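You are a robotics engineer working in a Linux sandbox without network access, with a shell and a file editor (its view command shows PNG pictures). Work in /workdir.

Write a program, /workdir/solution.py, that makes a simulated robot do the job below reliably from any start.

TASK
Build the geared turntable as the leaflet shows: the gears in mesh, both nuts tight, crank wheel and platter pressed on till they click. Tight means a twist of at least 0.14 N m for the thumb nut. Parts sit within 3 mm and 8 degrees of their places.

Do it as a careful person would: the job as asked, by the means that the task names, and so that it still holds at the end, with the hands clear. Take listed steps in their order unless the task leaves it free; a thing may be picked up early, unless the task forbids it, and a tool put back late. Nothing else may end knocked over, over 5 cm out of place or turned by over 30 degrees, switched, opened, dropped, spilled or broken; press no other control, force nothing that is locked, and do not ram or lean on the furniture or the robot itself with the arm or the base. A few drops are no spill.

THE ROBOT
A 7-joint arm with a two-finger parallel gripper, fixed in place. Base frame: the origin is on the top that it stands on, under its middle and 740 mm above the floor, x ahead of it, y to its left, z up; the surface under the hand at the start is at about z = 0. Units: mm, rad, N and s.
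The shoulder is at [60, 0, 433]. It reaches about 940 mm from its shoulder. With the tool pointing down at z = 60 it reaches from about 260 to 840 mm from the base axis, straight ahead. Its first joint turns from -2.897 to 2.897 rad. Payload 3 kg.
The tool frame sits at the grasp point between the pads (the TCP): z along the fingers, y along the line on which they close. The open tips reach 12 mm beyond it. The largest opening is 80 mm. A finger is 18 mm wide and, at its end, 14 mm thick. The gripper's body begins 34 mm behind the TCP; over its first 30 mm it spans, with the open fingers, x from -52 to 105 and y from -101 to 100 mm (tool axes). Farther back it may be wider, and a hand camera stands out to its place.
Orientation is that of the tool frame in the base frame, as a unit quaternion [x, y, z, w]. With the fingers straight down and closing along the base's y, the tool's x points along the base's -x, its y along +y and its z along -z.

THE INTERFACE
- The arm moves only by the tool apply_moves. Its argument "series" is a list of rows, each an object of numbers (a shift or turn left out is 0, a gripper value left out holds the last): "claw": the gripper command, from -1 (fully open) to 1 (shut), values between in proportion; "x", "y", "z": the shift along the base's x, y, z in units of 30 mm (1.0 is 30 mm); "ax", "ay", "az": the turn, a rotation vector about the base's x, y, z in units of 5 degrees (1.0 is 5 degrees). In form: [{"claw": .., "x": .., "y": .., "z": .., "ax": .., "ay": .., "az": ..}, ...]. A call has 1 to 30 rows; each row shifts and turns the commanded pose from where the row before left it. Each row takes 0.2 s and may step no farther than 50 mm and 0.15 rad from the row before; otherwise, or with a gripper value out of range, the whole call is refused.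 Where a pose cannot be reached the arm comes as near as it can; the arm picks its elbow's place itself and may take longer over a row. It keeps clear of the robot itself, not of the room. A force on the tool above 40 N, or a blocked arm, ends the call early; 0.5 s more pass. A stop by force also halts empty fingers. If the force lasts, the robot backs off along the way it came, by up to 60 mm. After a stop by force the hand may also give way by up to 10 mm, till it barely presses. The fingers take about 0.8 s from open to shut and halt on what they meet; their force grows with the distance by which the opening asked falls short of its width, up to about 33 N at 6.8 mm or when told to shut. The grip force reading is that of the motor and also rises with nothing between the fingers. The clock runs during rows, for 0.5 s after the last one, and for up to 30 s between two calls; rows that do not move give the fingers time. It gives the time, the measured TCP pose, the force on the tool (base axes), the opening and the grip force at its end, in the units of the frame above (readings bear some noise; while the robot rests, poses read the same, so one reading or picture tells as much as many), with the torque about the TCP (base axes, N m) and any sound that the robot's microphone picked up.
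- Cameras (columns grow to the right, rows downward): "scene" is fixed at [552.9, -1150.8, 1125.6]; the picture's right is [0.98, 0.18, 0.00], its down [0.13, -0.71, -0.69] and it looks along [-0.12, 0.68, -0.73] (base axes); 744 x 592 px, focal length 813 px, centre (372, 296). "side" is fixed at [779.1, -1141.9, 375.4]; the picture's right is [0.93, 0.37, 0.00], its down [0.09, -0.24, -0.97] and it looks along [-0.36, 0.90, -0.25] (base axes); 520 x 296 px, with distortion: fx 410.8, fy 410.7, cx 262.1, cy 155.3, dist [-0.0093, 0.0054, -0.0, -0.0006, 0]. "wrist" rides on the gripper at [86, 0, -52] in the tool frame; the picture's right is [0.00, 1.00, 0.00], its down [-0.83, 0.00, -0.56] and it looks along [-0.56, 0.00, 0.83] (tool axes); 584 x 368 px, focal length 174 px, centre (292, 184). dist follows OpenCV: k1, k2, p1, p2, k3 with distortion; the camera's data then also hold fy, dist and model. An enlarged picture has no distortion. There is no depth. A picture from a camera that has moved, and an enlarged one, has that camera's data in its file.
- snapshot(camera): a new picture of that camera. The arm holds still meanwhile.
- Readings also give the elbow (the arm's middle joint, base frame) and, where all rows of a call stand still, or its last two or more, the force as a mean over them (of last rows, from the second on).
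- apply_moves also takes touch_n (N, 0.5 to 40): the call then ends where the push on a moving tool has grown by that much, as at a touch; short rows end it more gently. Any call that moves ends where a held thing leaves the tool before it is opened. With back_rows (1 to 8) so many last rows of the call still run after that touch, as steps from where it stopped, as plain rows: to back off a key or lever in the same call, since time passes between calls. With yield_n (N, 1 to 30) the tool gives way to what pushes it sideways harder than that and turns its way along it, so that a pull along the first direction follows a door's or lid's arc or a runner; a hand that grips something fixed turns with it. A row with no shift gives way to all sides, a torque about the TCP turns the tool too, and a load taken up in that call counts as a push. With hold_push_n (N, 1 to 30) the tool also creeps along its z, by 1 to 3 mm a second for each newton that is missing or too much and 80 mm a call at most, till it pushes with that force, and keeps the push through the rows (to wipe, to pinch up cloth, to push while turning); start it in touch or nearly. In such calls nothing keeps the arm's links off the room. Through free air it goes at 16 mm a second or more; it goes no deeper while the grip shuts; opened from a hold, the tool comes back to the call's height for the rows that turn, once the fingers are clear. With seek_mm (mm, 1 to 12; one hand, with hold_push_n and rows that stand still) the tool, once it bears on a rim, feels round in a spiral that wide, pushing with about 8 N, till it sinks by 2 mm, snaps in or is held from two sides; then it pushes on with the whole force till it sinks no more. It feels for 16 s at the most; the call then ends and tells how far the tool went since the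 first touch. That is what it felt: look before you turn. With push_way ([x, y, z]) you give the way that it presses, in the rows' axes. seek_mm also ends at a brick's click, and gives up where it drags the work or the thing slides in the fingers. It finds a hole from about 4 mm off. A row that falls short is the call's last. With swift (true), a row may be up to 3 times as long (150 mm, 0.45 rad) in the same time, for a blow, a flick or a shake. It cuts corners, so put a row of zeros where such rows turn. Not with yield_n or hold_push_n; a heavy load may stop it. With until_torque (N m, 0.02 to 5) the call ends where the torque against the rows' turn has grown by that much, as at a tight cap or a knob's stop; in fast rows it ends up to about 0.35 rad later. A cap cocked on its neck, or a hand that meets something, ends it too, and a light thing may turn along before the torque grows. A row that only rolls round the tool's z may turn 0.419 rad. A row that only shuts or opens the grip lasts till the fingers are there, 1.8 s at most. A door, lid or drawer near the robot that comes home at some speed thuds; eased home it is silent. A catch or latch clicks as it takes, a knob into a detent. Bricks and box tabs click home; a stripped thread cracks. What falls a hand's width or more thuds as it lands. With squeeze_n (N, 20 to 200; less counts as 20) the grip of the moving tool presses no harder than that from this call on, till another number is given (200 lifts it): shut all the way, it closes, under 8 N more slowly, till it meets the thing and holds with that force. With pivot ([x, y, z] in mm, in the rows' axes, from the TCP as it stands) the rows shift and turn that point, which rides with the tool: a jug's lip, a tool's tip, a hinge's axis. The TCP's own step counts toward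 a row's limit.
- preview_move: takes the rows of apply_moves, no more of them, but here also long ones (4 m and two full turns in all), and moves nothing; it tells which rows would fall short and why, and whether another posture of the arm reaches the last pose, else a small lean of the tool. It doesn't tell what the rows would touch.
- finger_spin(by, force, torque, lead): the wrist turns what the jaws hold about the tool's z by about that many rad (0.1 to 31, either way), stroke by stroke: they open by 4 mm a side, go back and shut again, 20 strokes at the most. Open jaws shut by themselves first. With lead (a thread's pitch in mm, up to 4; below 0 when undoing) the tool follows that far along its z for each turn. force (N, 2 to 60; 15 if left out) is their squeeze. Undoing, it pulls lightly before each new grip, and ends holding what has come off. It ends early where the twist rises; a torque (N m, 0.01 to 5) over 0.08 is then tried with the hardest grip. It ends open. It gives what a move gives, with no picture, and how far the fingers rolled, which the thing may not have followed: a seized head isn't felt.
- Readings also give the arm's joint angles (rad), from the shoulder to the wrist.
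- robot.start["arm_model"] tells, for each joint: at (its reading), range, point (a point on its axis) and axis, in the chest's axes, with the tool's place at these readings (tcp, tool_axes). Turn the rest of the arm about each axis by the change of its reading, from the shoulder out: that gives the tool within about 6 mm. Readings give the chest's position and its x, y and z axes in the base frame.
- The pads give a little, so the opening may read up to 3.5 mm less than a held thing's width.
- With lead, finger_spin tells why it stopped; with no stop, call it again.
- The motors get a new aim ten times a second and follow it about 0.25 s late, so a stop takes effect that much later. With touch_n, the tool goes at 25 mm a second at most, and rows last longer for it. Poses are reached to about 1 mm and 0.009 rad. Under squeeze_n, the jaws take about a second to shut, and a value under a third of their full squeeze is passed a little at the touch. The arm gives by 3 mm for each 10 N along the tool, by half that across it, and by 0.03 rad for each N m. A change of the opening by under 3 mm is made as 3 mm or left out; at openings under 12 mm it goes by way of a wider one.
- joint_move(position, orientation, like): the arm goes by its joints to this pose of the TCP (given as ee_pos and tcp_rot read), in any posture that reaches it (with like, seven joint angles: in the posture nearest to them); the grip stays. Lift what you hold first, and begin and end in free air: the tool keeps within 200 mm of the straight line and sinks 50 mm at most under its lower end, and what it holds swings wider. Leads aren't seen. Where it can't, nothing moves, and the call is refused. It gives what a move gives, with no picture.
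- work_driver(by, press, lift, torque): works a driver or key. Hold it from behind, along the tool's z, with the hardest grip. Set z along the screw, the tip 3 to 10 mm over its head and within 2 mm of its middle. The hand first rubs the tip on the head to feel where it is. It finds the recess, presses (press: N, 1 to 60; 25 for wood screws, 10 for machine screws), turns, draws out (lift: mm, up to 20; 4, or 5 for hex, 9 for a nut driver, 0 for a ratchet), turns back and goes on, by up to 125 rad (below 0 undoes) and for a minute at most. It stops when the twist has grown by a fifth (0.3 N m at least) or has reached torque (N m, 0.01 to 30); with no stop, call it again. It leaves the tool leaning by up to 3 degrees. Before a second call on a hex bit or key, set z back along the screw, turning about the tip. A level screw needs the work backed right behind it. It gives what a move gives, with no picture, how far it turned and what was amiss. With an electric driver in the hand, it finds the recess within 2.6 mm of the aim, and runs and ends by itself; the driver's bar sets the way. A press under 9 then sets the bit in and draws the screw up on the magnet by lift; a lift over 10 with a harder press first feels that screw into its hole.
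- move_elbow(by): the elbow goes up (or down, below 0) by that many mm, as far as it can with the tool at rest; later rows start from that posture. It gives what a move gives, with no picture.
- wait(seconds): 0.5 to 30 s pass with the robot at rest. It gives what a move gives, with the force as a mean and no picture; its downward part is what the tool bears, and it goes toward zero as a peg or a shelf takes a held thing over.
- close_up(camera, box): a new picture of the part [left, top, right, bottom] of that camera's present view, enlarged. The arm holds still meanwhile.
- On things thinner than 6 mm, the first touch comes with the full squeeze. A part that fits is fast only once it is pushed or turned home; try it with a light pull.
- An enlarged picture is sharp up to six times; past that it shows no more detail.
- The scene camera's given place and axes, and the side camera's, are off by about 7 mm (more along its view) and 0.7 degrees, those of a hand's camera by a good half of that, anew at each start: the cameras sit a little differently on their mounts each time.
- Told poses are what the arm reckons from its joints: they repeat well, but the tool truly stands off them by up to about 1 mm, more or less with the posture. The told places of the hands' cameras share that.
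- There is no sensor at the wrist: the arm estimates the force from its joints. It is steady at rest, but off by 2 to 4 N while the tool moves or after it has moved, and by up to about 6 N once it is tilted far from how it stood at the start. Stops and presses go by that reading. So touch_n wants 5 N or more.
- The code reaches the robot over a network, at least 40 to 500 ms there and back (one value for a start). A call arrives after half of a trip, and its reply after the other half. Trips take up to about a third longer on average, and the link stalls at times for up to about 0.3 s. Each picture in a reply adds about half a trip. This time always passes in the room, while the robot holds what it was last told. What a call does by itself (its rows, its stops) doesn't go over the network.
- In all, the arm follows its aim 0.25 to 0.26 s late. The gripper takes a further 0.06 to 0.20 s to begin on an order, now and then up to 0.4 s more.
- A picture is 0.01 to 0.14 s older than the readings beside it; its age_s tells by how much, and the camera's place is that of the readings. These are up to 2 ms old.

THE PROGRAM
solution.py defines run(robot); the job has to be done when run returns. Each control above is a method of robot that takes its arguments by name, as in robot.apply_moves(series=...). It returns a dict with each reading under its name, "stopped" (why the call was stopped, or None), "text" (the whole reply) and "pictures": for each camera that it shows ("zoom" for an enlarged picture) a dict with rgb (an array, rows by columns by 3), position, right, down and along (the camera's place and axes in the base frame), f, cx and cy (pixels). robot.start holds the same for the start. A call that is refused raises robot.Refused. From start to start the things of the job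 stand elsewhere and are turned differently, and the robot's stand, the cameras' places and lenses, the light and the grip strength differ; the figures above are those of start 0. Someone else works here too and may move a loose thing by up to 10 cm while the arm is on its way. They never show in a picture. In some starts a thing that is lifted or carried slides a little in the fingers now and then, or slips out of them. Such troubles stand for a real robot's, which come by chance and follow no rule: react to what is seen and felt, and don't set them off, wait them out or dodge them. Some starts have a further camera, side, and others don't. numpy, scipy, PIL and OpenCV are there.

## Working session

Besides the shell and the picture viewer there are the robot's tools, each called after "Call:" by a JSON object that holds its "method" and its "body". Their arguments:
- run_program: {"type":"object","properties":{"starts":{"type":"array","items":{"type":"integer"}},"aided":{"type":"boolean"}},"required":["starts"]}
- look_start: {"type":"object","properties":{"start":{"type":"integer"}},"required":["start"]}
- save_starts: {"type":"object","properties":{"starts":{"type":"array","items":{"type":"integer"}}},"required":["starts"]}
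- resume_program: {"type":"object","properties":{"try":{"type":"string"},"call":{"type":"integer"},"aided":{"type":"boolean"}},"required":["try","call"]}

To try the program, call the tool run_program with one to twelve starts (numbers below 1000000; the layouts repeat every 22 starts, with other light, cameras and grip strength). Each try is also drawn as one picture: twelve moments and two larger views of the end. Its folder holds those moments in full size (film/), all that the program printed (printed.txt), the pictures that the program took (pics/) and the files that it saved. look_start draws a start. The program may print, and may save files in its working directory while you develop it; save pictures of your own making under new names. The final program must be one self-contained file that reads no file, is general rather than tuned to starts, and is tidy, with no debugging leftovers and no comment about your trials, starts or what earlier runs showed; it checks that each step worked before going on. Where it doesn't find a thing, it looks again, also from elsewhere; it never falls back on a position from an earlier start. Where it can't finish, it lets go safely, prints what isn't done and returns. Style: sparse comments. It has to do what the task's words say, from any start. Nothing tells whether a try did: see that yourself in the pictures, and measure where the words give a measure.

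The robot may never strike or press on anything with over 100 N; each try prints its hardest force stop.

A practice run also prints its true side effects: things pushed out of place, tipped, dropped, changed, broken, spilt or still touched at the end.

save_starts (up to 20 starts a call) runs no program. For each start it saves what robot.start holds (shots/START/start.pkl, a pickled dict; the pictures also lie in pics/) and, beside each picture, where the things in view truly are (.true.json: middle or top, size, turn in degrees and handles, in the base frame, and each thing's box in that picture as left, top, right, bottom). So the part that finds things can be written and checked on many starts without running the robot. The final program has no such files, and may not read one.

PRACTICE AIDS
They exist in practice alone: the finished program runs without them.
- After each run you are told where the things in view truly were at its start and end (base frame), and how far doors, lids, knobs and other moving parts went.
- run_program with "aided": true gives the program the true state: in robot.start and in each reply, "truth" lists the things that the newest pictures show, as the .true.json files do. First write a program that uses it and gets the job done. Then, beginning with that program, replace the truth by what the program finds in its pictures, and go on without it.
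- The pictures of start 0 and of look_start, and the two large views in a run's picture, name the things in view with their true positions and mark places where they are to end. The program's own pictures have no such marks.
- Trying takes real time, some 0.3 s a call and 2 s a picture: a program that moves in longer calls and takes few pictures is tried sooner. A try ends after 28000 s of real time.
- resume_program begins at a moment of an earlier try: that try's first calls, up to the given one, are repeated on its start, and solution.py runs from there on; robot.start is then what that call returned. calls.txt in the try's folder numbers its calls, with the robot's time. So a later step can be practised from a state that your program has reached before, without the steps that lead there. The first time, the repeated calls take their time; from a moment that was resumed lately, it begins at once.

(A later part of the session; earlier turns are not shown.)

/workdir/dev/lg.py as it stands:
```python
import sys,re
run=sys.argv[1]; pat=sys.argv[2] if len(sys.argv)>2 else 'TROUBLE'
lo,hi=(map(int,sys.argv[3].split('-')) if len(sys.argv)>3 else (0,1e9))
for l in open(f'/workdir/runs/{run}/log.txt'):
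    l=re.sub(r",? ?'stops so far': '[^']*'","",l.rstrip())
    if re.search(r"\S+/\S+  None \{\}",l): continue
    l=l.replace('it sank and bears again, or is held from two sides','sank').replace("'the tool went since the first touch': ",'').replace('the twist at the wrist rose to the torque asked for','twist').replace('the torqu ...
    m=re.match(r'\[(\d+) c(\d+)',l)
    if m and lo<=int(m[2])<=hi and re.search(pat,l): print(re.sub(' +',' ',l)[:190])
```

```bash
cd /workdir; for s in 1 2 8; do echo == $s; python3 dev/lg.py 036_start$s 'TROUBLE|DROP|EXAM|TRUE|^\S+ \S+ \S+ OK|GAVE|grasp ' | grep -v injected | sed 's/@first_in_reach//; s/<build//' | cut -c1-165 | uniq | head -75; done
```

```text
== 1
[83 c106 v61] DROPPED long spacer at [ 559. -206. 100.]
[94 c120 v66] TRUE [([564.0, -148.0, 13.0], 0)] count0 []
[118 c148 v84] EXAMINE long spacer at [ 567. -147. 10.] -> [ 564.9 -147.9 12.9] ax[-0.04 0.03 1. ] m0.79 Terr[ 0.9 0.1 -0.1] y104 t0
[118 c149 v84] grasp [ 562. -150. 27.] z[ 0.04 -0.03 -1. ] open28
[160 c159 v84] grasp [415. -39. 26.] z[ 0. 0. -1.] open28
[174 c179 v95] TRUE [([417.0, -36.0, 13.0], 0)] count1 [0.87]
[194 c197 v101] grasp [417. -7. 23.] z[ 0. -0. -1.] open27
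[205 c203 v101] OK long spacer 1
[227 c225 v108] DROPPED pillar at [ 457. -126. 109.]
[236 c240 v115] TRUE [([491.0, -95.0, 12.0], 70), ([784.0, -286.0, 18.0], 0)] count1 [0.65]
[250 c250 v119] EXAMINE pillar at [458. -96. 10.] -> [481.8 -95.4 19.8] ax[-0.37 0.9 0.24] m0.46 Terr[-9.2 -0.4 7.8] y163 t70
[263 c259 v122] EXAMINE pillar at [ 569. -280. 10.] -> [ 556.3 -282.7 9.2] ax[-0.78 0.57 0.24] m0.50 Terr[ 65.3 -187.7 -2.8] y163 t70
[277 c268 v125] EXAMINE pillar at [ 604. -239. 10.] -> [ 612.7 -230.9 3.7] ax[ 0.44 -0.9 0. ] m0.38 Terr[-171.3 55.1 -14.3] y-55 t0
[300 c289 v131] grasp [ 656. -330. 29.] z[-0. 0. -1.] open27
[311 c296 v131] OK pillar 1
[335 c320 v138] DROPPED drive gear at [ 473. -154. 109.]
[344 c338 v148] TRUE [([491.0, -95.0, 12.0], 70), ([433.0, -153.0, 16.0], 88)] count0 []
[359 c348 v152] EXAMINE drive gear at [ 431. -154. 10.] -> [ 432.9 -151.9 15.6] ax[0.73 0.69 0.02] m0.91 Terr[-0.1 1.1 -0.4] y-48 t88
[359 c349 v152] grasp [ 418. -165. 21.] z[ 0.26 0. -0.96] open42
[393 c359 v152] grasp [ 362. -205. 19.] z[ 0.46 0.34 -0.82] open42
[409 c375 v157] TRUE [([492.0, -95.0, 12.0], 70), ([377.0, -187.0, 10.0], 103)] count0 []
[423 c385 v161] EXAMINE drive gear at [ 373. -190. 10.] -> [ 377.9 -186.9 9.5] ax[ 0.78 0.58 -0.24] m0.93 Terr[ 0.9 0.1 -0.5] y-46 t103
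[423 c386 v161] grasp [ 378. -187. 18.] z[-0.38 -0.16 -0.91] open28
[452 c399 v161] grasp [ 367. -201. 30.] z[ 0.56 0.31 -0.77] open28
[471 c419 v169] TRUE [([492.0, -95.0, 12.0], 70), ([377.0, -182.0, 10.0], 103)] count0 []
[485 c429 v173] EXAMINE drive gear at [ 376. -186. 10.] -> [ 377.6 -180.9 9.7] ax[ 0.34 0.91 -0.25] m0.93 Terr[ 0.6 1.1 -0.3] y-12 t103
[485 c430 v173] grasp [ 378. -180. 16.] z[-0.16 -0.47 -0.87] open28
[501 c441 v173] grasp [ 360. -204. 27.] z[-0.4 0.72 -0.57] open28
[521 c461 v180] TRUE [([492.0, -95.0, 12.0], 70), ([373.0, -217.0, 24.0], 0)] count1 [0.68]
[542 c483 v188] grasp [ 361. -205. 32.] z[ 0. -0. -1.] open27
[552 c489 v188] OK drive gear 1
[576 c513 v196] DROPPED crank wheel at [ 478. -152. 102.]
[588 c530 v203] TRUE [([492.0, -95.0, 12.0], 70), ([437.0, -232.0, 12.0], 151)] count0 []
[602 c540 v207] EXAMINE crank wheel at [ 437. -234. 10.] -> [ 437. -231.7 13. ] ax[-0.07 0.4 -0.92] m0.83 Terr[-0. 0.3 1. ] y93 t151
[602 c541 v207] grasp [ 437. -237. 20.] z[-0.15 0.07 -0.99] open61
[648 c565 v207] grasp [ 379. -319. 22.] z[-0.82 -0.07 -0.57] open61
[669 c585 v214] TRUE [([492.0, -95.0, 12.0], 70), ([379.0, -316.0, 20.0], 0)] count1 [0.73]
[691 c612 v222] grasp [ 361. -290. 21.] z[-0. -0. -1.] open61
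[702 c619 v222] OK crank wheel 1
[722 c641 v229] DROPPED short spacer at [ 525. -208. 94.]
[734 c661 v239] TRUE [([492.0, -95.0, 12.0], 70), ([486.0, -246.0, 8.0], 0)] count1 [0.84]
[758 c684 v247] grasp [ 585. -378. 17.] z[ 0. 0. -1.] open27
[772 c692 v247] OK short spacer 1
[798 c718 v256] DROPPED bridge at [ 516. -192. 90.]
[810 c734 v262] TRUE [([492.0, -85.0, 11.0], 74), ([659.0, -332.0, 18.0], 0), ([532.0, -170.0, 13.0], 0)] count0 []
[823 c744 v266] EXAMINE bridge at [ 506. -154. 10.] -> [ 520.9 -166.7 3.8] ax[0. 0. 1.] m0.28 Terr[-11.1 3.3 -9.2] y-43 t0
[851 c772 v281] EXAMINE bridge at [ 488. -137. 10.] -> [ 517.5 -167.3 3.9] ax[0. 0. 1.] m0.30 Terr[-14.5 2.7 -9.1] y-43 t0
[877 c792 v284] EXAMINE bridge at [ 389. -574. 10.] -> [ 358.6 -599.9 109.5] ax[ 0.24 -0.29 0.93] m-0.82 Terr[-300.4 -267.9 91.5] y-63 t0
[908 c832 v311] EXAMINE bridge at [112. -53. 10.] -> [ 89.2 -81.9 61.2] ax[ 0.03 -0.18 0.98] m0.47 Terr[-402.8 3.1 50.2] y157 t74
[936 c867 v335] EXAMINE bridge at [ 519. -160. 10.] -> [ 524. -166.9 3.7] ax[0. 0. 1.] m0.26 Terr[-8. 3.1 -9.3] y-43 t0
[960 c888 v348] EXAMINE bridge at [130. 166. 10.] -> [110.8 194.6 116. ] ax[-0.08 0.24 0.97] m0.45 Terr[-381.2 279.6 105. ] y157 t74
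[984 c904 v355] EXAMINE bridge at [ 532. -169. 10.] -> [ 524.7 -165.6 3.7] ax[0. 0. 1.] m0.28 Terr[-7.3 4.4 -9.3] y-43 t0
[1002 c913 v358] EXAMINE bridge at [ 479. -666. 10.] -> [ 531.8 -753.5 49.6] ax[ 0.29 -0.23 0.93] m0.07 Terr[-127.2 -421.5 31.6] y-63 t0
[1002 c913 v358] TROUBLE no bridge is to be seen @find<line_up<pick<fetch
[1010 c919 v361] TRUE [([492.0, -85.0, 11.0], 74), ([659.0, -332.0, 18.0], 0), ([532.0, -170.0, 13.0], 0)] count0 []
[1076 c1024 v440] EXAMINE bridge at [ 465. -654. 10.] -> [ 520.1 -754.9 50.4] ax[ 0.27 -0.25 0.93] m0.04 Terr[-138.9 -422.9 32.4] y-63 t0
[1076 c1024 v440] TROUBLE no bridge is to be seen @find<line_up<pick<fetch
[1076 c1024 v440] GAVE UP bridge
[1105 c1049 v449] DROPPED double gear at [ 504. -183. 98.]
[1114 c1063 v455] TRUE [([492.0, -85.0, 11.0], 74), ([505.0, 45.0, 9.0], 0), ([498.0, -223.0, 18.0], 0)] count1 [0.75]
[1128 c1073 v459] EXAMINE double gear at [ 499. -223. 10.] -> [ 498.8 -223.1 17.6] ax[ 0.07 -0.02 1. ] m0.94 Terr[ 0.8 -0.1 -0.4] y-10 t0
[1128 c1074 v459] grasp [ 502. -222. 30.] z[ 0.01 0.06 -1. ] open42
[1147 c1083 v459] grasp [ 477. -345. 20.] z[ 0.08 0.02 -1. ] open42
[1162 c1102 v468] TRUE [([492.0, -85.0, 11.0], 74), ([505.0, 45.0, 9.0], 0), ([474.0, -346.0, 9.0], 0)] count2 [0.75, 1.0]
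[1184 c1124 v476] grasp [ 474. -346. 21.] z[-0. -0. -1.] open40
[1194 c1130 v476] OK double gear 2
[1215 c1150 v481] TROUBLE the thumb nut is no longer there @pick<fetch
[1226 c1169 v491] TRUE [([492.0, -85.0, 11.0], 74), ([728.0, -266.0, 6.0], 0), ([703.0, -101.0, 6.0], 0)] count2 [0.84, 0.81]
[1255 c1193 v497] DROPPED thumb nut at [ 451. -125. 94.]
[1264 c1205 v501] TRUE [([492.0, -85.0, 11.0], 74), ([728.0, -266.0, 6.0], 0), ([469.0, -125.0, 21.0], 0)] count1 [0.84]
[1285 c1228 v510] grasp [ 671. -262. 13.] z[ 0. -0. -1.] open32
[1297 c1236 v510] OK thumb nut 1
== 2
[93 c111 v66] DROPPED pillar at [546. 162. 109.]
[102 c127 v74] TRUE [([501.0, 104.0, 18.0], 0), ([286.0, 146.0, 18.0], 0)] count2 [0.93, 0.72]
[126 c148 v80] grasp [325. 228. 30.] z[-0. -0. -1.] open27
[138 c155 v80] OK pillar 2
[168 c188 v92] DROPPED drive gear at [577. 288. 108.]
[179 c210 v105] TRUE [([525.0, 345.0, 24.0], 0)] count1 [0.73]
[207 c233 v111] grasp [466. 397. 32.] z[ 0. 0.01 -1. ] open27
[218 c240 v111] OK drive gear 1
[241 c262 v117] DROPPED platter at [503. 166. 100.]
[250 c279 v126] TRUE [([764.0, 286.0, 15.0], 0), ([474.0, 113.0, 10.0], 0)] count1 [0.87]
[274 c300 v132] grasp [396. 100. 22.] z[ 0. -0. -1.] open71
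[285 c307 v132] OK platter 1
[309 c330 v138] DROPPED long spacer at [521. 105. 100.]
[319 c348 v148] TRUE [([516.0, 45.0, 13.0], 0)] count1 [0.75]
[343 c370 v155] grasp [480. 71. 24.] z[ 0. -0. -1.] open27
[354 c377 v155] OK long spacer 1
[377 c402 v165] DROPPED bridge at [551. 227. 91.]
[387 c419 v174] TRUE [([326.0, 226.0, 18.0], 0), ([286.0, 146.0, 18.0], 0), ([568.0, 214.0, 13.0], 0)] count0 []
[402 c429 v178] EXAMINE bridge at [554. 212. 10.] -> [561.5 201.4 4. ] ax[0. 0. 1.] m0.28 Terr[ -6.5 -12.6 -9. ] y-135 t0
[436 c466 v203] EXAMINE bridge at [536. 172. 10.] -> [564. 197.7 4.3] ax[0. 0. 1.] m0.36 Terr[ -4. -16.3 -8.7] y-135 t0
[459 c489 v217] EXAMINE bridge at [119. 29. 10.] -> [178.4 37.7 109.1] ax[ 0.19 -0.25 0.95] m0.61 Terr[-107.6 -108.3 91.1] y-153 t0
[475 c499 v220] EXAMINE bridge at [507. 162. 10.] -> [558.3 192.5 4.1] ax[0. 0. 1.] m0.34 Terr[ -9.7 -21.5 -8.9] y-135 t0
[493 c508 v223] EXAMINE bridge at [ 97. 205. 10.] -> [ 56.3 203.4 114.8] ax[-0.09 0.09 0.99] m0.53 Terr[-229.7 57.4 96.8] y-153 t0
[516 c525 v232] EXAMINE bridge at [566. 211. 10.] -> [561.9 201.5 4.3] ax[0. 0. 1.] m0.28 Terr[ -6.1 -12.5 -8.7] y-135 t0
[545 c553 v250] EXAMINE bridge at [477. 163. 10.] -> [541.9 198. 4.4] ax[0. 0. 1.] m0.26 Terr[-26.1 -16. -8.6] y-135 t0
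[566 c570 v259] EXAMINE bridge at [549. 198. 10.] -> [564.2 198.2 4.2] ax[0. 0. 1.] m0.33 Terr[ -3.8 -15.8 -8.8] y-135 t0
[581 c592 v277] TROUBLE no bridge is to be seen @find<line_up<pick<fetch
[586 c601 v284] TRUE [([326.0, 226.0, 18.0], 0), ([286.0, 146.0, 18.0], 0), ([568.0, 214.0, 13.0], 0)] count0 []
[624 c647 v316] EXAMINE bridge at [111. 76. 10.] -> [ 99.2 113. 62.1] ax[0.12 0.06 0.99] m0.37 Terr[-186.8 -33. 44.1] y-153 t0
[660 c711 v368] TROUBLE no bridge is to be seen @find<line_up<pick<fetch
[660 c711 v368] GAVE UP bridge
[690 c733 v374] DROPPED thrust bearing at [502. 52. 91.]
[700 c748 v381] TRUE [([454.0, -1.0, 4.0], 0), ([285.0, 50.0, 4.0], 0)] count2 [0.85, 0.79]
[724 c770 v388] grasp [439. 29. 14.] z[ 0.01 0. -1. ] open32
[734 c777 v388] OK thrust bearing 2
[766 c805 v394] DROPPED platter gear at [538. 198. 99.]
[775 c819 v400] TRUE [([614.0, 218.0, 24.0], 25)] count0 []
[790 c829 v404] EXAMINE platter gear at [611. 223. 10.] -> [613.8 219.5 23.7] ax[ 0.36 -0.29 0.89] m0.91 Terr[-0.2 1.5 -0.3] y-3 t25
[790 c830 v404] grasp [617. 217. 35.] z[-0.02 0.05 -1. ] open25
[806 c840 v404] grasp [549. 482. 26.] z[ 0.41 -0.09 -0.91] open25
[822 c860 v414] TRUE [([551.0, 482.0, 15.0], 0)] count1 [1.0]
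[849 c882 v420] grasp [550. 481. 21.] z[ 0. 0. -1.] open27
[860 c888 v420] OK platter gear 1
[882 c909 v426] DROPPED thumb nut at [515. 248. 94.]
[891 c924 v433] TRUE [([392.0, 3.0, 6.0], 0), ([454.0, 218.0, 6.0], 0)] count2 [0.86, 0.77]
[916 c949 v444] grasp [396. 213. 13.] z[ 0. -0. -1.] open32
[926 c956 v444] OK thumb nut 2
== 8
[82 c110 v64] DROPPED pillar at [547. 363. 112.]
[92 c127 v73] TRUE [([404.0, 140.0, 18.0], 0), ([515.0, 349.0, 16.0], 90)] count1 [0.76]
[106 c137 v77] EXAMINE pillar at [426. 201. 10.] -> [420.8 204.9 6.2] ax[ 0.73 -0.69 0. ] m0.31 Terr[ 16.8 64.9 -11.8] y-57 t0
[120 c146 v80] EXAMINE pillar at [575. 348. 10.] -> [574.2 338.3 5.2] ax[ 0.64 0.77 -0. ] m0.36 Terr[ 59.2 -10.7 -10.8] y-61 t90
[134 c155 v83] EXAMINE pillar at [389. 249. 10.] -> [388.3 254.8 6.6] ax[0.6 0.8 0.08] m0.37 Terr[-15.7 114.8 -11.4] y-57 t0
[157 c178 v90] grasp [382. 142. 31.] z[ 0. -0. -1.] open27
[167 c184 v90] OK pillar 1
[189 c206 v97] DROPPED long spacer at [447. 256. 99.]
[198 c224 v107] TRUE [([515.0, 349.0, 16.0], 90), ([497.0, 229.0, 13.0], 0)] count1 [0.82]
[229 c247 v114] grasp [323. 314. 24.] z[ 0. 0. -1.] open27
[242 c255 v114] OK long spacer 1
[246 c259 v115] grasp [661. 565. 35.] z[ 0.24 0.24 -0.94] open27
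[263 c275 v120] grasp [580. 452. 36.] z[ 0.25 0.23 -0.94] open27
[293 c304 v127] DROPPED drive gear at [524. 341. 108.]
[302 c320 v135] TRUE [([515.0, 349.0, 16.0], 90), ([574.0, 467.0, 10.0], 103)] count0 []
[317 c330 v139] EXAMINE drive gear at [568. 468. 10.] -> [574.5 467.4 11.1] ax[ 0.97 -0. -0.23] m0.93 Terr[0.5 0.4 1.1] y-98 t103
[317 c331 v139] grasp [577. 466. 22.] z[-0.47 0.18 -0.87] open21
[342 c341 v139] grasp [449. 466. 30.] z[ 0.85 0.16 -0.5 ] open21
[364 c361 v146] TRUE [([515.0, 349.0, 16.0], 90), ([450.0, 466.0, 24.0], 0)] count1 [0.57]
[386 c383 v154] grasp [439. 509. 33.] z[ 0. 0.01 -1. ] open27
[396 c390 v154] OK drive gear 1
[419 c411 v160] DROPPED short spacer at [471. 282. 94.]
[428 c427 v168] TRUE [([515.0, 349.0, 16.0], 90), ([498.0, 222.0, 7.0], 90)] count0 []
[442 c437 v172] EXAMINE short spacer at [498. 225. 10.] -> [493.4 226.4 17.4] ax[-0.45 0.2 0.87] m0.38 Terr[-4.6 4.4 10.4] y173 t90
[456 c446 v175] EXAMINE short spacer at [574. 346. 10.] -> [580.9 345. 7.2] ax[0.1 0.99 0.04] m0.32 Terr[ 82.9 123. 0.2] y173 t90
[471 c455 v178] EXAMINE short spacer at [466. 274. 10.] -> [468.3 280.8 17.5] ax[-0.1 0.15 0.98] m0.39 Terr[-29.7 58.8 10.5] y173 t90
[503 c499 v208] EXAMINE short spacer at [317. 233. 10.] -> [316.3 229.6 5.3] ax[-0.21 0.44 0.87] m0.64 Terr[-181.7 7.6 -1.7] y173 t90
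[503 c500 v208] grasp [315. 229. 20.] z[ 0.17 -0.11 -0.98] open28
[521 c506 v208] TROUBLE the short spacer is not in the fingers @grip<rescue<find<line_up<pick<fetch
[532 c521 v215] TRUE [([515.0, 349.0, 16.0], 90), ([498.0, 222.0, 7.0], 90)] count0 []
[546 c531 v219] EXAMINE short spacer at [517. 348. 10.] -> [523.5 353. 16.4] ax[ 0.89 0.43 -0.11] m0.33 Terr[ 25.5 131. 9.4] y173 t90
[560 c540 v222] EXAMINE short spacer at [506. 252. 10.] -> [497.6 253.9 14.8] ax[ 0.64 0.76 -0.08] m0.17 Terr[-0.4 31.9 7.8] y173 t90
[574 c549 v225] EXAMINE short spacer at [533. 279. 10.] -> [525.7 285.6 6.9] ax[0.96 0.12 0.26] m0.21 Terr[27.7 63.6 -0.1] y173 t90
[605 c588 v250] EXAMINE short spacer at [316. 233. 10.] -> [315.9 229.2 6.4] ax[-0.18 0.33 0.93] m0.66 Terr[-182.1 7.2 -0.6] y173 t90
[605 c589 v250] grasp [317. 226. 16.] z[ 0.06 -0.01 -1. ] open28
[621 c595 v250] TROUBLE the short spacer is not in the fingers @grip<rescue<find<line_up<pick<fetch
[633 c611 v258] TRUE [([515.0, 349.0, 16.0], 90), ([498.0, 222.0, 7.0], 90)] count0 []
[647 c621 v262] EXAMINE short spacer at [466. 221. 10.] -> [468. 223. 10.6] ax[0.19 0.85 0.49] m0.28 Terr[-30. 1. 3.6] y173 t90
[673 c651 v280] EXAMINE short spacer at [403. 271. 10.] -> [395.5 262.9 8.3] ax[-0.76 -0.52 0.39] m0.45 Terr[-102.5 40.9 1.3] y173 t90
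[693 c675 v296] EXAMINE short spacer at [316. 232. 10.] -> [314.9 229.2 5.9] ax[-0.19 0.37 0.91] m0.65 Terr[-183.1 7.2 -1.1] y173 t90
[693 c676 v296] grasp [317. 226. 15.] z[-0.01 0.01 -1. ] open28
[709 c682 v296] TROUBLE the short spacer is not in the fingers @grip<rescue<find<line_up<pick<fetch
[720 c697 v303] TRUE [([515.0, 349.0, 16.0], 90), ([498.0, 222.0, 7.0], 90)] count0 []
[734 c707 v307] EXAMINE short spacer at [541. 298. 10.] -> [533.1 292.6 9.7] ax[-0.7 -0.59 0.41] m0.22 Terr[35.1 70.6 2.7] y173 t90
[749 c716 v310] EXAMINE short spacer at [522. 288. 10.] -> [519. 279.9 4.6] ax[0.34 0.94 0. ] m0.23 Terr[21. 57.9 -2.4] y173 t90
[781 c757 v337] EXAMINE short spacer at [545. 379. 10.] -> [529.8 392.4 8.9] ax[0.98 0.2 0.04] m0.14 Terr[ 31.8 170.4 1.9] y173 t90
[803 c782 v354] EXAMINE short spacer at [416. 209. 10.] -> [421.2 196.7 10.8] ax[-0.95 0.31 -0.03] m0.26 Terr[-76.8 -25.3 3.8] y173 t90
[823 c801 v365] EXAMINE short spacer at [496. 259. 10.] -> [505. 266.9 6.6] ax[ 0.83 0.53 -0.17] m0.22 Terr[ 7. 44.9 -0.4] y173 t90
[844 c821 v377] EXAMINE short spacer at [502. 374. 10.] -> [511.6 382.9 14. ] ax[-0.74 -0.67 0.07] m0.32 Terr[ 13.6 160.9 7. ] y173 t90
[866 c850 v398] EXAMINE short spacer at [505. 343. 10.] -> [504.7 341.4 17.7] ax[0.19 0.07 0.98] m0.46 Terr[ 6.7 119.4 10.7] y173 t90
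[880 c859 v401] EXAMINE short spacer at [529. 351. 10.] -> [523.1 352.9 17. ] ax[-0.85 -0.48 0.2 ] m0.46 Terr[ 25.1 130.9 10. ] y173 t90
[894 c868 v404] EXAMINE short spacer at [529. 391. 10.] -> [516.5 386.1 11. ] ax[ 0.78 0.56 -0.29] m0.37 Terr[ 18.5 164.1 4. ] y173 t90
[914 c891 v419] EXAMINE short spacer at [454. 216. 10.] -> [465.9 222.2 10.6] ax[0.07 0.86 0.5 ] m0.30 Terr[-32.1 0.2 3.6] y173 t90
[920 c902 v428] TROUBLE no short spacer is to be seen @find<line_up<pick<fetch
[924 c908 v432] TRUE [([515.0, 349.0, 16.0], 90), ([498.0, 222.0, 7.0], 90)] count0 []
[938 c918 v436] EXAMINE short spacer at [470. 336. 10.] -> [476.9 348.5 12.6] ax[ 0.93 -0.14 0.34] m0.17 Terr[-21.1 126.5 5.6] y173 t90
[995 c1015 v510] EXAMINE short spacer at [389. 248. 10.] -> [380.4 244.1 6.9] ax[-0.06 1. -0.01] m0.26 Terr[-117.6 22.1 -0.1] y173 t90
[1009 c1024 v513] EXAMINE short spacer at [444. 208. 10.] -> [434.7 196.3 6.5] ax[ 0.93 0.36 -0.02] m0.30 Terr[-63.3 -25.7 -0.5] y173 t90
[1024 c1033 v516] EXAMINE short spacer at [444. 311. 10.] -> [450.7 320.3 8.3] ax[-0.09 -0.88 -0.48] m0.14 Terr[-47.3 98.3 1.3] y173 t90
[1034 c1051 v530] TROUBLE no short spacer is to be seen @find<line_up<pick<fetch
[1034 c1051 v530] GAVE UP short spacer
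[1059 c1073 v536] DROPPED platter gear at [436. 279. 98.]
[1068 c1091 v546] TRUE [([515.0, 349.0, 16.0], 90), ([498.0, 222.0, 7.0], 90), ([404.0, 347.0, 15.0], 0)] count1 [0.82]
[1091 c1114 v554] grasp [382. 396. 23.] z[ 0. 0. -1.] open27
[1105 c1124 v554] OK platter gear 1
[1128 c1147 v560] DROPPED platter at [448. 236. 102.]
[1137 c1165 v570] TRUE [([515.0, 349.0, 16.0], 90), ([498.0, 222.0, 7.0], 90), ([382.0, 396.0, 15.0], 0), ([298.0, 178.0, 10.0], 0)] count1 [0.88]
[1159 c1186 v576] grasp [241. 312. 23.] z[-0. -0. -1.] open71
[1171 c1194 v576] OK platter 1
[1196 c1219 v583] DROPPED bridge at [482. 298. 92.]
[1206 c1239 v594] TRUE [([349.0, 113.0, 18.0], 0), ([515.0, 349.0, 16.0], 90), ([498.0, 222.0, 7.0], 90), ([498.0, 279.0, 13.0], 180)] count0 []
[1220 c1249 v598] EXAMINE bridge at [481. 274. 10.] -> [469.1 255. 36.3] ax[-0.24 0.22 0.95] m0.09 Terr[-28.9 -24. 23.3] y-137 t180
[1250 c1287 v624] EXAMINE bridge at [524. 322. 10.] -> [513.5 306.2 57.7] ax[ 0.06 -0.18 0.98] m0.15 Terr[15.5 27.2 44.7] y-137 t180
[1266 c1296 v627] EXAMINE bridge at [461. 245. 10.] -> [459.4 233.6 30.7] ax[-0.19 0.14 0.97] m0.16 Terr[-38.6 -45.4 17.7] y-137 t180
[1306 c1362 v679] EXAMINE bridge at [538. 343. 10.] -> [542.7 319.8 5.4] ax[0. 0. 1.] m0.25 Terr[ 27.7 -29.2 -10.6] y-61 t90
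```

```bash
cd /workdir; for s in 0 6 16 18 20 10 12 5; do echo == $s; python3 dev/lg.py 036_start$s 'TROUBLE|DROP|EXAM|^\S+ \S+ \S+ OK|GAVE|TWIST' | grep -v injected | sed 's/@first_in_reach//; s/<build//' | cut -c1-135 | uniq -f3 | head -$([ $s = 10 ] && echo 26 || echo 14); done
```

```text
== 0
[427 c330 v104] TROUBLE the part is not where it was gripped @check_hold<pick<fetch
[670 c519 v162] DROPPED pillar at [ 552. -294. 109.]
[699 c544 v173] EXAMINE pillar at [ 388. -181. 10.] -> [ 388. -184.9 5. ] ax[ 0.66 -0.75 0.05] m0.44 Terr[-25. -24.9 -22. ] y158 t0
[714 c553 v176] EXAMINE pillar at [ 583. -339. 10.] -> [ 583.9 -339.3 6.1] ax[-0.76 0.65 0. ] m0.85 Terr[ 1.9 0.7 -0.9] y-130 t90
[910 c694 v207] DROPPED thumb nut at [ 463. -192. 94.]
[928 c713 v216] TROUBLE the thumb nut can't be reached <line_up<pick<fetch
== 6
[457 c304 v112] TROUBLE the fingers met something @close_in<pick<fetch
[707 c468 v152] DROPPED double gear at [496. 185. 98.]
[881 c584 v189] DROPPED pillar at [456. 229. 110.]
[916 c608 v199] EXAMINE pillar at [469. 225. 10.] -> [465. 223.2 25.2] ax[0.14 0.41 0.9 ] m0.27 Terr[ 1. 4.2 -1.8] y-127 t0
[934 c617 v202] EXAMINE pillar at [648. 203. 10.] -> [644.1 195.3 4.2] ax[1. 0.06 0.06] m0.47 Terr[180.1 -23.7 -22.8] y-127 t0
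[952 c626 v205] EXAMINE pillar at [444. 259. 10.] -> [450.9 243.3 12.2] ax[-0.77 0.63 -0.08] m0.20 Terr[-13.1 24.3 -14.8] y-127 t0
[1060 c690 v219] TROUBLE the pillar sticks on its post @drive_home
[1081 c708 v225] TROUBLE there is no clear way @travel<examine<fallen_in_view<rescue<recover
[1112 c721 v228] EXAMINE pillar at [663. 490. 10.] -> [647.9 502.8 31.6] ax[0.76 0.38 0.52] m0.33 Terr[182.9 284.8 4.6] y-126 t0
[1172 c755 v237] TROUBLE the pillar sticks on its post @drive_home
== 16
[543 c371 v128] TROUBLE the double gear is no longer there @pick<fetch
[669 c453 v156] DROPPED platter gear at [150. 492. 98.]
[708 c483 v172] EXAMINE platter gear at [102. 499. 10.] -> [100.3 503.1 19.6] ax[-0.13 0.25 0.96] m0.93 Terr[ 1.3 0.1 -0.4] y-20 t15
[853 c575 v196] DROPPED pillar at [ 91. 415. 110.]
[892 c605 v212] EXAMINE pillar at [116. 337. 10.] -> [117. 335.1 5.5] ax[0.87 0.49 0.01] m0.78 Terr[-0. 0.1 -1.5] y-61 t90
[1153 c771 v256] TROUBLE the part is not where it was gripped @check_hold<pick<fetch
[1552 c1020 v290] TWIST 0.217
[1916 c1243 v307] TWIST 0.279
== 18
[124 c99 v57] TROUBLE the part is not where it was gripped @check_hold<pick<fetch
[532 c368 v130] DROPPED double gear at [481. 222. 98.]
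[1216 c811 v214] TWIST 0.165
[1262 c844 v224] DROPPED thumb nut at [593. 229. 94.]
[1274 c862 v234] TROUBLE there is no clear way @travel<examine<fallen_in_view<rescue<recover
[1274 c862 v234] EXAMINE thumb nut at [364. 544. 10.] -> None
[1297 c871 v237] EXAMINE thumb nut at [609. 216. 10.] -> [601.2 219.6 43.5] ax[-0.49 -0.7 -0.51] m0.50 Terr[ 2.2 1.6 -12.5] y139 t0
[1332 c896 v252] EXAMINE thumb nut at [621. 221. 10.] -> [602.9 220.4 47.3] ax[0.95 0.32 0.07] m0.50 Terr[ 3.9 2.4 -8.7] y139 t0
[1366 c919 v265] EXAMINE thumb nut at [607. 229. 10.] -> [599.3 221.9 43.9] ax[-0.41 0.59 0.7 ] m0.67 Terr[ 0.3 3.9 -12.1] y139 t0
[1396 c929 v265] TROUBLE the fingers met something @close_in<rescue<find<line_up<pick<fetch
[1466 c987 v300] EXAMINE thumb nut at [607. 230. 10.] -> [598.9 222.2 44.1] ax[-0.39 0.59 0.71] m0.70 Terr[ -0.1 4.2 -11.9] y138 t0
[1491 c994 v300] TROUBLE the fingers met something @close_in<rescue<find<line_up<pick<fetch
[1558 c1050 v334] EXAMINE thumb nut at [607. 231. 10.] -> [599.7 222.6 43.4] ax[-0.38 0.58 0.72] m0.70 Terr[ 0.7 4.6 -12.6] y138 t0
[1581 c1058 v334] TROUBLE the fingers met something @close_in<rescue<find<line_up<pick<fetch
== 20
[298 c295 v105] DROPPED drive gear at [415. 226. 109.]
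[321 c323 v119] EXAMINE drive gear at [480. 207. 10.] -> [477. 207.9 32.3] ax[-0.01 -0.01 1. ] m0.92 Terr[ 0. -0.1 -0.7] y-172 t0
[598 c569 v185] TROUBLE the pillar sticks on its post @drive_home
[999 c901 v238] TWIST 0.169
[1032 c934 v246] TROUBLE the arm was stopped (stopped in row 4: the held thing left the tool; the commanded pose is now the measured on
[1069 c976 v262] DROPPED thumb nut at [542. 230. 94.]
[1166 c1085 v278] TWIST -0.042
[1266 c1181 v280] TWIST -0.051
[1357 c1270 v282] TWIST 0.095
[1448 c1358 v284] TWIST 0.015
[1544 c1450 v286] TWIST -0.057
[1567 c1465 v286] TROUBLE the thumb nut does not get to its seat @build
[1586 c1482 v294] EXAMINE thumb nut at [549. 233. 10.] -> [543.4 230.9 40.1] ax[ 0.5 -0.45 -0.74] m0.77 Terr[ 1.4 1.9 -15.9] y108 t180
[1624 c1488 v294] TROUBLE the fingers met something @close_in<rescue<recover
== 10
[95 c108 v64] DROPPED long spacer at [555. 231. 100.]
[122 c137 v79] EXAMINE long spacer at [523. 307. 10.] -> [521.8 306.2 7.2] ax[-0.68 0.74 -0.03] m0.91 Terr[ 0.8 -0.8 0.2] y-137 t90
[200 c197 v92] OK long spacer 1
[226 c223 v103] DROPPED drive gear at [450. 227. 108.]
[252 c248 v114] EXAMINE drive gear at [495. 202. 10.] -> [492.2 201.4 33.5] ax[-0.02 -0.01 1. ] m0.91 Terr[ 0.2 -0.6 0.5] y-21 t0
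[326 c302 v126] OK drive gear 1
[352 c325 v132] DROPPED pillar at [487. 246. 110.]
[379 c352 v145] EXAMINE pillar at [395. 259. 10.] -> [392.4 254.9 10.4] ax[-0.07 -0.97 0.24] m0.30 Terr[-178.6 0.9 -16.6] y-7 t0
[393 c361 v148] EXAMINE pillar at [600. 201. 10.] -> [593.8 192.3 10.2] ax[-0.96 -0.14 0.24] m0.48 Terr[ 22.8 -61.7 -16.8] y-7 t0
[430 c390 v154] OK pillar 1
[454 c411 v160] DROPPED crank wheel at [405. 278. 102.]
[499 c454 v173] OK crank wheel 1
[526 c479 v182] DROPPED bridge at [500. 229. 92.]
[550 c502 v191] EXAMINE bridge at [475. 249. 10.] -> [488.5 250.8 4.7] ax[0. 0. 1.] m0.32 Terr[-14.5 -9.2 -8.3] y0 t180
[586 c536 v213] EXAMINE bridge at [ 656. -136. 10.] -> [ 678.2 -159.8 113.9] ax[ 0.3 -0.22 0.93] m-0.83 Terr[ 17.2 -449.8 95.9] y-34 t0
[610 c552 v221] EXAMINE bridge at [451. 255. 10.] -> [485.8 250.7 4.8] ax[0. 0. 1.] m0.35 Terr[-17.2 -9.3 -8.2] y0 t180
[634 c573 v234] EXAMINE bridge at [490. 259. 10.] -> [485.3 247. 4.8] ax[0. 0. 1.] m0.24 Terr[-17.7 -13. -8.2] y0 t180
[657 c593 v246] EXAMINE bridge at [418. 236. 10.] -> [484.6 249.2 4.8] ax[0. 0. 1.] m0.31 Terr[-18.4 -10.8 -8.2] y0 t180
[703 c642 v281] EXAMINE bridge at [510. 254. 10.] -> [489.8 250.5 4.8] ax[0. 0. 1.] m0.32 Terr[-13.2 -9.5 -8.2] y0 t180
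[722 c651 v284] EXAMINE bridge at [ 818. -146. 10.] -> [ 923.8 -159.1 53.9] ax[0.24 0.27 0.93] m-0.02 Terr[ 262.8 -449.1 35.9] y-34 t0
[722 c651 v284] TROUBLE no bridge is to be seen @find<line_up<pick<fetch
[794 c751 v361] GAVE UP bridge
[824 c774 v368] DROPPED thumb nut at [535. 205. 94.]
[859 c808 v383] TROUBLE the thumb nut is no longer there @pick<fetch
[886 c833 v394] EXAMINE thumb nut at [588. 114. 10.] -> [587.7 114.1 8.1] ax[ 0.01 -0.13 -0.99] m0.96
[975 c891 v409] OK thumb nut 2
== 12
[132 c101 v57] DROPPED drive gear at [209. 357. 108.]
[194 c146 v72] OK drive gear 1
[226 c167 v78] DROPPED pillar at [144. 596. 108.]
[262 c193 v90] EXAMINE pillar at [128. 671. 10.] -> [128.9 672.4 6.1] ax[0.79 0.62 0.01] m0.90 Terr[-1.1 0.4 -0.9] y129 t90
[344 c238 v100] EXAMINE pillar at [221. 677. 10.] -> [223.9 679. 5.9] ax[0.88 0.47 0. ] m0.90 Terr[-0.1 0. -1.1] y118 t90
[423 c281 v109] EXAMINE pillar at [245. 677. 10.] -> [247.4 679.9 6.2] ax[ 0.89 0.46 -0.01] m0.90 Terr[-0.6 -0.1 -0.8] y118 t90
[485 c316 v118] EXAMINE pillar at [251. 640. 10.] -> [253.1 641.5 6.1] ax[ 0.9 0.43 -0. ] m0.90 Terr[-0.9 0.5 -0.9] y115 t90
[622 c394 v135] OK pillar 1
== 5
[83 c103 v59] DROPPED drive gear at [444. 134. 108.]
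[128 c150 v76] OK drive gear 1
```

```bash
cd /workdir; for r in 030_start4 030_start7 030_start12 036_start0 036_start14 036_start16 036_start18 036_start20; do echo == $r; python3 dev/lg.py $r 'LINEUP|left the tool|not where it was|  hand' | grep -B3 -E 'TROUBLE' | grep -v 'TROUBLE the arm\|^--' | sed 's/; the commanded.*one//; s/Terr.*//' | cut -c1-150; done; python3 dev/lg.py 036_start20 '.' 555-569 | cut -c1-150;  python3 dev/lg.py 036_start6 '.' 296-305 | cut -c1-150
```

```text
== 030_start4
[292 c248 v93] hand [ 0.4 -0.2 23.6] t[ 0. -0.1] y112.4 m0.89 was [ 0.4 0. 23.6] w13.4 
[295 c250 v94] hand [ 0.6 -0.3 23.5] t[-0.1 0.1] y112.4 m0.89 was [ 0.4 -0.2 23.6] w13.4 
[298 c252 v94] line/move row 7: the held thing left the tool p[ 565.7 -322.5 100.1] F[-0. -1. -1.] w0.0
== 030_start7
[181 c156 v79] LINEUP thrust bearing [350.4 228.9 -0.5] t[0. 0.] y0.0 m0.81 lean0 plainTrue 
[194 c163 v81] hand [ 0.7 -0.1 13.3] t[-0.2 0.1] y-157.5 m0.91 was [ 0.7 0. 13.3] w17.4 
[196 c164 v81] pick/fetch row 6: the held thing left the tool p[350.1 228.7 58.5] F[-2. 0. 1.] w0.0
[196 c164 v81] TROUBLE the part is not where it was gripped @check_hold<pick<fetch<build
[568 c432 v155] hand [-0.2 -0.2 21.9] t[0.3 0.1] y-142.5 m0.77 was [-0.2 0. 22. ] w26.3 
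[571 c434 v156] hand [-0.7 -0. 25.9] t[ 0.4 -0.1] y-142.6 m0.75 was [-0.2 -0.2 21.9] w25.9 
[575 c437 v156] line/move row 6: the held thing left the tool p[391.7 465.2 101.7] F[-1. 0. -1.] w0.0
== 030_start12
[128 c102 v61] hand [-0.6 -0. 14.8] t[0.3 0. ] y-112.4 m0.90 was [-0.3 0. 14.9] w17.4 
[132 c104 v62] hand [ 0.4 0. 14.2] t[-0. 0.2] y-112.4 m0.91 was [-0.6 -0. 14.8] w17.4 
[134 c106 v62] line/move row 4: the held thing left the tool p[221.6 475.1 92.1] F[ 3. 0. -1.] w0.0
[737 c495 v157] hand [ 0.2 -0. 22. ] t[ 0.1 -0. ] y-144.8 m0.70 was [-0.6 0. 22.1] w13.0 
[741 c497 v158] hand [ 0.9 -0.1 21.5] t[-0.7 0.1] y-144.3 m0.75 was [ 0.2 -0. 22. ] w12.7 
[747 c501 v159] hand [ 0.3 -0.2 22.5] t[-0.5 0.3] y-144.5 m0.25 was [ 0.2 -0. 22. ] w12.7 
[747 c501 v159] TROUBLE the part is not where it was gripped @check_hold<thread_on<build
== 036_start0
[410 c319 v102] LINEUP double gear [ 311.3 -362.5 -0.1] t[0. 0.] y13.0 m0.85 lean0 plainTrue 
[425 c329 v104] hand [-0.1 -0.1 22. ] t[ 0.4 -0.2] y97.3 m0.83 was [-0. 0. 22.] w26.4 
[427 c330 v104] pick/fetch row 6: the held thing left the tool p[ 311.8 -362.1 67. ] F[-2. 1. -1.] w0.0
[427 c330 v104] TROUBLE the part is not where it was gripped @check_hold<pick<fetch<build
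== 036_start14
[342 c291 v107] LINEUP long spacer [ 569.3 -501. 0.3] t[0. 0.] y0.0 m0.87 lean0 plainTrue 
[354 c298 v109] hand [ 0.6 0. 23.8] t[-0.2 0. ] y112.4 m0.89 was [ 0.5 0. 23.7] w13.2 
[356 c299 v109] pick/fetch row 8: the held thing left the tool p[ 568.9 -501.2 100.8] F[-1. -1. 0.] w0.0
[356 c299 v109] TROUBLE the part is not where it was gripped @check_hold<pick<fetch<build
[803 c640 v203] hand [-0.4 0. 13.6] t[ 0.5 -0.1] y75.2 m0.90 was [-0.4 0. 13.7] w18.8 
[806 c642 v204] hand [-0.2 0. 13.5] t[ 0.3 -0.1] y75.2 m0.90 was [-0.4 0. 13.6] w18.8 
[809 c644 v204] line/move row 5: the held thing left the tool p[ 421.3 -165.9 93.1] F[-1. -1. -0.] w0.0
== 036_start16
[1136 c763 v254] LINEUP bridge [ 58.5 568.8 11.5] t[0. 0.] y33.6 m0.71 lean0 plainTrue 
[1150 c770 v256] hand [ 0.2 -0.2 10.3] t[-0.1 0.1] y-179.9 m0.73 was [ 0.2 0. 10.3] w25.5 
[1153 c771 v256] pick/fetch row 6: the held thing left the tool p[ 58.5 568.6 75. ] F[-1. -0. 0.] w0.0
[1153 c771 v256] TROUBLE the part is not where it was gripped @check_hold<pick<fetch<build
== 036_start18
[106 c91 v55] LINEUP thrust bearing [478.4 144.4 0.3] t[0. 0.] y0.0 m0.81 lean0 plainTrue 
[121 c98 v57] hand [-0.2 -0.1 13.2] t[0.2 0. ] y127.4 m0.94 was [-0.2 0. 13.2] w17.5 
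[124 c99 v57] pick/fetch row 9: the held thing left the tool p[477.8 145.1 91.3] F[ 0. -1. -0.] w0.0
[124 c99 v57] TROUBLE the part is not where it was gripped @check_hold<pick<fetch<build
== 036_start20
[1027 c928 v245] hand [ 5. -0. 15.2] t[-14.9 -0.2] y172.4 m0.84 was [ 5.4 0. 15.1] w19.1 
[1029 c930 v246] hand [ 4.9 -0.2 17.3] t[-14.8 0.8] y172.7 m0.85 was [ 5. -0. 15.2] w19.1 
[1032 c934 v246] line/move row 4: the held thing left the tool p[736.4 230.2 93.6] F[-1. 1. 0.] w0.0
[575 c555 v182] hand [-0. 0.1 30.4] t[ 0.2 -0.4] y150.6 m0.88 was [ 0.2 0. 30.4] w13.3 Terr[ 0.3 -0.4 -1.4] y-148 t0
[577 c557 v183] hand [-0.3 0.1 30.5] t[ 0.2 -0.3] y150.6 m0.90 was [-0. 0.1 30.4] w13.3 Terr[ 1. -0.5 -0.9] y-148 t0
[580 c560 v184] hand [ 0.2 0.2 30.4] t[ 0. -0.6] y150.6 m0.85 was [-0. 0.1 30.4] w13.3 Terr[-0.1 -0.4 -1.1] y-118 t0
[580 c561 v185] base0 [ 0.39 -0.17] 0.01 m0.41
[585 c563 v185] lower 58: -0.5 F0
[590 c564 v185] line/lower row 21: touch p[357.3 227.8 50.6] F[-0. 1. 1.] w12.2
[590 c564 v185] lower 10: 11.2 F-1
[595 c568 v185] press 10.0: 11.1 F23/22
[598 c569 v185] TROUBLE the pillar sticks on its post @drive_home<build
[445 c299 v112] LINEUP drive gear [254.6 102.3 -1.1] t[0. 0.] y92.6 m0.81 lean0 plainTrue Terr[ 0.6 0.3 -1.6] y152 t0
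[457 c304 v112] close_in/pick row 8: touch p[271.1 111.7 59.1] F[-0. -2. 7.] w26.6
[457 c304 v112] TROUBLE the fingers met something @close_in<pick<fetch<build
```

```bash
cd /workdir; python3 dev/lg.py 036_start12 '.' 190-400 | grep -v 'RECOV\|base6' | cut -c1-170 | head -40; python3 dev/lg.py 036_start20 '.' 569-620 | cut -c1-150 | head -20
```

```text
[262 c193 v90] EXAMINE pillar at [128. 671. 10.] -> [128.9 672.4 6.1] ax[0.79 0.62 0.01] m0.90 Terr[-1.1 0.4 -0.9] y129 t90
[262 c194 v90] grasp [138. 679. 16.] z[-0.06 0.09 -0.99] open21
[294 c208 v90] grasp [214. 674. 34.] z[ 0.73 0.47 -0.5 ] open21
[316 c219 v90] ASIDE
[323 c228 v96] TRUE [([51.0, 792.0, 18.0], 0), ([224.0, 679.0, 7.0], 90)] count1 [0.76]
[344 c238 v100] EXAMINE pillar at [221. 677. 10.] -> [223.9 679. 5.9] ax[0.88 0.47 0. ] m0.90 Terr[-0.1 0. -1.1] y118 t90
[344 c239 v100] grasp [234. 685. 16.] z[ 0.05 -0.08 -1. ] open21
[375 c252 v100] grasp [235. 672. 34.] z[ 0.77 0.4 -0.5 ] open21
[392 c261 v100] line/set_aside row 9: touch p[235. 672.9 33.6] F[ 1. 1. -0.] w11.9
[396 c263 v100] ASIDE
[403 c271 v105] TRUE [([51.0, 792.0, 18.0], 0), ([248.0, 680.0, 7.0], 90)] count1 [0.76]
[423 c281 v109] EXAMINE pillar at [245. 677. 10.] -> [247.4 679.9 6.2] ax[ 0.89 0.46 -0.01] m0.90 Terr[-0.6 -0.1 -0.8] y118 t90
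[423 c282 v109] grasp [246. 683. 15.] z[-0.04 0.05 -1. ] open49
[448 c292 v109] grasp [252. 646. 15.] z[ 0. 0. -1.] open49
[461 c299 v109] ASIDE
[465 c306 v114] TRUE [([51.0, 792.0, 18.0], 0), ([254.0, 641.0, 7.0], 90)] count1 [0.76]
[485 c316 v118] EXAMINE pillar at [251. 640. 10.] -> [253.1 641.5 6.1] ax[ 0.9 0.43 -0. ] m0.90 Terr[-0.9 0.5 -0.9] y115 t90
[485 c317 v118] grasp [243. 637. 16.] z[ 0.04 -0.1 -0.99] open21
[507 c327 v118] grasp [234. 673. 34.] z[ 0.77 0.39 -0.5 ] open21
[526 c335 v118] ASIDE
[534 c344 v124] TRUE [([51.0, 792.0, 18.0], 0), ([247.0, 676.0, 7.0], 90)] count1 [0.76]
[543 c348 v125] grasp [ 51. 791. 31.] z[-0.11 0.14 -0.98] open27
[552 c354 v127] LINEUP pillar [ 50.5 792.4 -0.2] t[0. 0.] y0.0 m0.84 lean10 plainFalse Terr[-0.5 0.4 -0.7] y-92 t0
[567 c362 v129] hand [ 4.3 0.1 31.1] t[-10.1 -0.3] y-52.7 m0.88 was [ 4.6 0. 31.2] w13.2 Terr[ 0.3 0.7 -0.6] y-92 t0
[571 c364 v130] hand [ 4.5 0. 31. ] t[-10.1 -0.2] y-52.7 m0.90 was [ 4.3 0.1 31.1] w13.2 Terr[ 0. -0.1 -0.3] y-92 t0
[571 c365 v130] grasp [189. 669. 31.] z[-0.07 0.16 -0.98] open27
[586 c372 v130] ASIDE
[591 c378 v132] LINEUP pillar [188.9 669.4 -0.1] t[0. 0.] y-11.0 m0.86 lean0 plainTrue Terr[-0.1 0.4 -0.6] y-73 t0
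[604 c385 v134] hand [ 0.2 -0. 29.7] t[ 0.1 -0. ] y-52.4 m0.83 was [ 0.4 0. 29.7] w13.1 Terr[-0.3 0.2 -0.3] y-73 t1
[608 c387 v135] hand [-0. -0.1 29.9] t[0.1 0.2] y-52.4 m0.88 was [ 0.2 -0. 29.7] w13.1 Terr[-0.7 -0.1 -0.2] y-73 t1
[608 c388 v135] grasp [189. 670. 30.] z[ 0. -0. -1.] open27
[622 c394 v135] ASIDE
[622 c394 v135] OK pillar 1
[598 c569 v185] TROUBLE the pillar sticks on its post @drive_home<build
[598 c570 v185] grasp [269. 287. 29.] z[-0. -0.01 -1. ] open27
[613 c580 v185] ASIDE
[617 c593 v195] TRUE [([690.0, 115.0, 18.0], 0), ([269.0, 287.0, 18.0], 0)] count2 [0.72, 1.0]
[617 c593 v195] RECOVERED
[622 c596 v196] base6 [ 0.37 -0.04] -0.09 m0.67
[622 c597 v197] INSPECT pillar None
[627 c604 v199] LINEUP pillar [690.4 115.2 -1.1] t[0. 0.] y0.0 m0.89 lean0 plainTrue Terr[ 0.4 0.2 -1.6] y-100 t0
[637 c612 v201] hand [ 0.5 0.2 29.5] t[-0.1 -0.5] y150.5 m0.85 was [ 0.5 0. 29.5] w13.1 Terr[ 0.3 -0.6 -1.4] y-95 t1
[640 c614 v202] hand [ 0.4 0.2 29.6] t[-0.4 -0.6] y150.5 m0.91 was [ 0.5 0.2 29.5] w13.1 Terr[ 0.5 -0. -0.9] y-95 t0
[644 c617 v203] hand [ 0.9 0.3 29.4] t[-0.4 -0.7] y150.5 m0.85 was [ 0.5 0.2 29.5] w13.1 Terr[ 0. -0.1 -1.5] y-66 t1
[644 c618 v204] base0 [-0.22 0.02] 0.04 m0.38
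```

```bash
cd /workdir; python3 dev/lg.py 036_start0 '.' 550-600 | grep -v 'RECOV\|base6' | cut -c1-170 | head -8;python3 dev/lg.py 036_start16 '.' 603-650 | grep -v 'RECOV\|base6' | cut -c1-170 | head -8; python3 dev/lg.py 036_start1 '.' 345-462 | grep -v 'RECOV\|base6' | cut -c1-170 | head -22
```

```text
[714 c553 v176] EXAMINE pillar at [ 583. -339. 10.] -> [ 583.9 -339.3 6.1] ax[-0.76 0.65 0. ] m0.85 Terr[ 1.9 0.7 -0.9] y-130 t90
[714 c554 v176] grasp [ 587. -343. 18.] z[-0.23 0.26 -0.94] open28
[738 c565 v176] preview would fall short: row 7, 8, 9, 10 (row 7: the arm is stretched; short by 5.0 mm and 0.0 rad; another posture of the arm reaches the last pose) q[-
[738 c566 v176] preview would fall short: row 5, 6, 7, 8, 9, 10, 11 (row 5: the arm is stretched; short by 5.0 mm and 0.209 rad; another posture of the arm reaches the la
[738 c567 v176] preview would fall short: row 8, 9, 10 (row 8: the arm is stretched; short by 4.0 mm and 0.0 rad; another posture of the arm reaches the last pose) q[-0.9
[738 c568 v176] grasp [ 536. -400. 26.] z[ 0.22 0.79 -0.57] open28
[758 c577 v176] line/set_aside row 8: touch p[ 535.5 -400.6 27.1] F[ 0. -2. 0.] w12.2
[762 c579 v176] ASIDE
[892 c605 v212] EXAMINE pillar at [116. 337. 10.] -> [117. 335.1 5.5] ax[0.87 0.49 0.01] m0.78 Terr[-0. 0.1 -1.5] y-61 t90
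[892 c606 v212] grasp [110. 331. 15.] z[ 0.17 0.07 -0.98] open28
[912 c615 v212] grasp [-42. 368. 29.] z[-0.54 -0.68 -0.5 ] open28
[926 c622 v212] line/set_aside row 5: touch p[-41.8 368.2 32.2] F[-0. 0. 2.] w12.2
[930 c624 v212] ASIDE
[935 c639 v224] TRUE [([-41.0, 369.0, 18.0], 180), ([460.0, 735.0, 18.0], 0)] count2 [0.64, 0.71]
[949 c643 v226] INSPECT pillar None
[956 c650 v228] LINEUP pillar [-40.7 369.4 -0.7] t[0. 0.] y0.0 m0.86 lean0 plainTrue Terr[ 0.3 0.4 -1.2] y-107 t180
[359 c348 v152] EXAMINE drive gear at [ 431. -154. 10.] -> [ 432.9 -151.9 15.6] ax[0.73 0.69 0.02] m0.91 Terr[-0.1 1.1 -0.4] y-48 t88
[359 c349 v152] grasp [ 418. -165. 21.] z[ 0.26 0. -0.96] open42
[393 c359 v152] grasp [ 362. -205. 19.] z[ 0.46 0.34 -0.82] open42
[404 c367 v152] ASIDE
[409 c375 v157] TRUE [([492.0, -95.0, 12.0], 70), ([377.0, -187.0, 10.0], 103)] count0 []
[423 c385 v161] EXAMINE drive gear at [ 373. -190. 10.] -> [ 377.9 -186.9 9.5] ax[ 0.78 0.58 -0.24] m0.93 Terr[ 0.9 0.1 -0.5] y-46 t103
[423 c386 v161] grasp [ 378. -187. 18.] z[-0.38 -0.16 -0.91] open28
[452 c399 v161] grasp [ 367. -201. 30.] z[ 0.56 0.31 -0.77] open28
[463 c406 v161] line/set_aside row 8: touch p[ 366.9 -201.3 31. ] F[-2. 0. -1.] w13.0
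[466 c408 v161] ASIDE
[471 c411 v161] overlook/rescue move_elbow None p[ 390.7 -226.3 310. ] F[-0. -2. -2.] w28.0
[471 c419 v169] TRUE [([492.0, -95.0, 12.0], 70), ([377.0, -182.0, 10.0], 103)] count0 []
[485 c429 v173] EXAMINE drive gear at [ 376. -186. 10.] -> [ 377.6 -180.9 9.7] ax[ 0.34 0.91 -0.25] m0.93 Terr[ 0.6 1.1 -0.3] y-12 t103
[485 c430 v173] grasp [ 378. -180. 16.] z[-0.16 -0.47 -0.87] open28
[501 c440 v173] preview would fall short: row 7, 8, 9, 10 (row 7: joint 1, 2 at its end (1 is at the shoulder); short by 4.0 mm and 0.0 rad; another posture of the arm re
[501 c441 v173] grasp [ 360. -204. 27.] z[-0.4 0.72 -0.57] open28
[513 c448 v173] line/set_aside row 8: touch p[ 359.5 -203.7 28.6] F[-2. -0. 1.] w12.8
[516 c450 v173] ASIDE
[521 c454 v173] overlook/rescue move_elbow None p[ 390. -225.4 309.7] F[-1. -1. 0.] w27.8
[521 c461 v180] TRUE [([492.0, -95.0, 12.0], 70), ([373.0, -217.0, 24.0], 0)] count1 [0.68]
```

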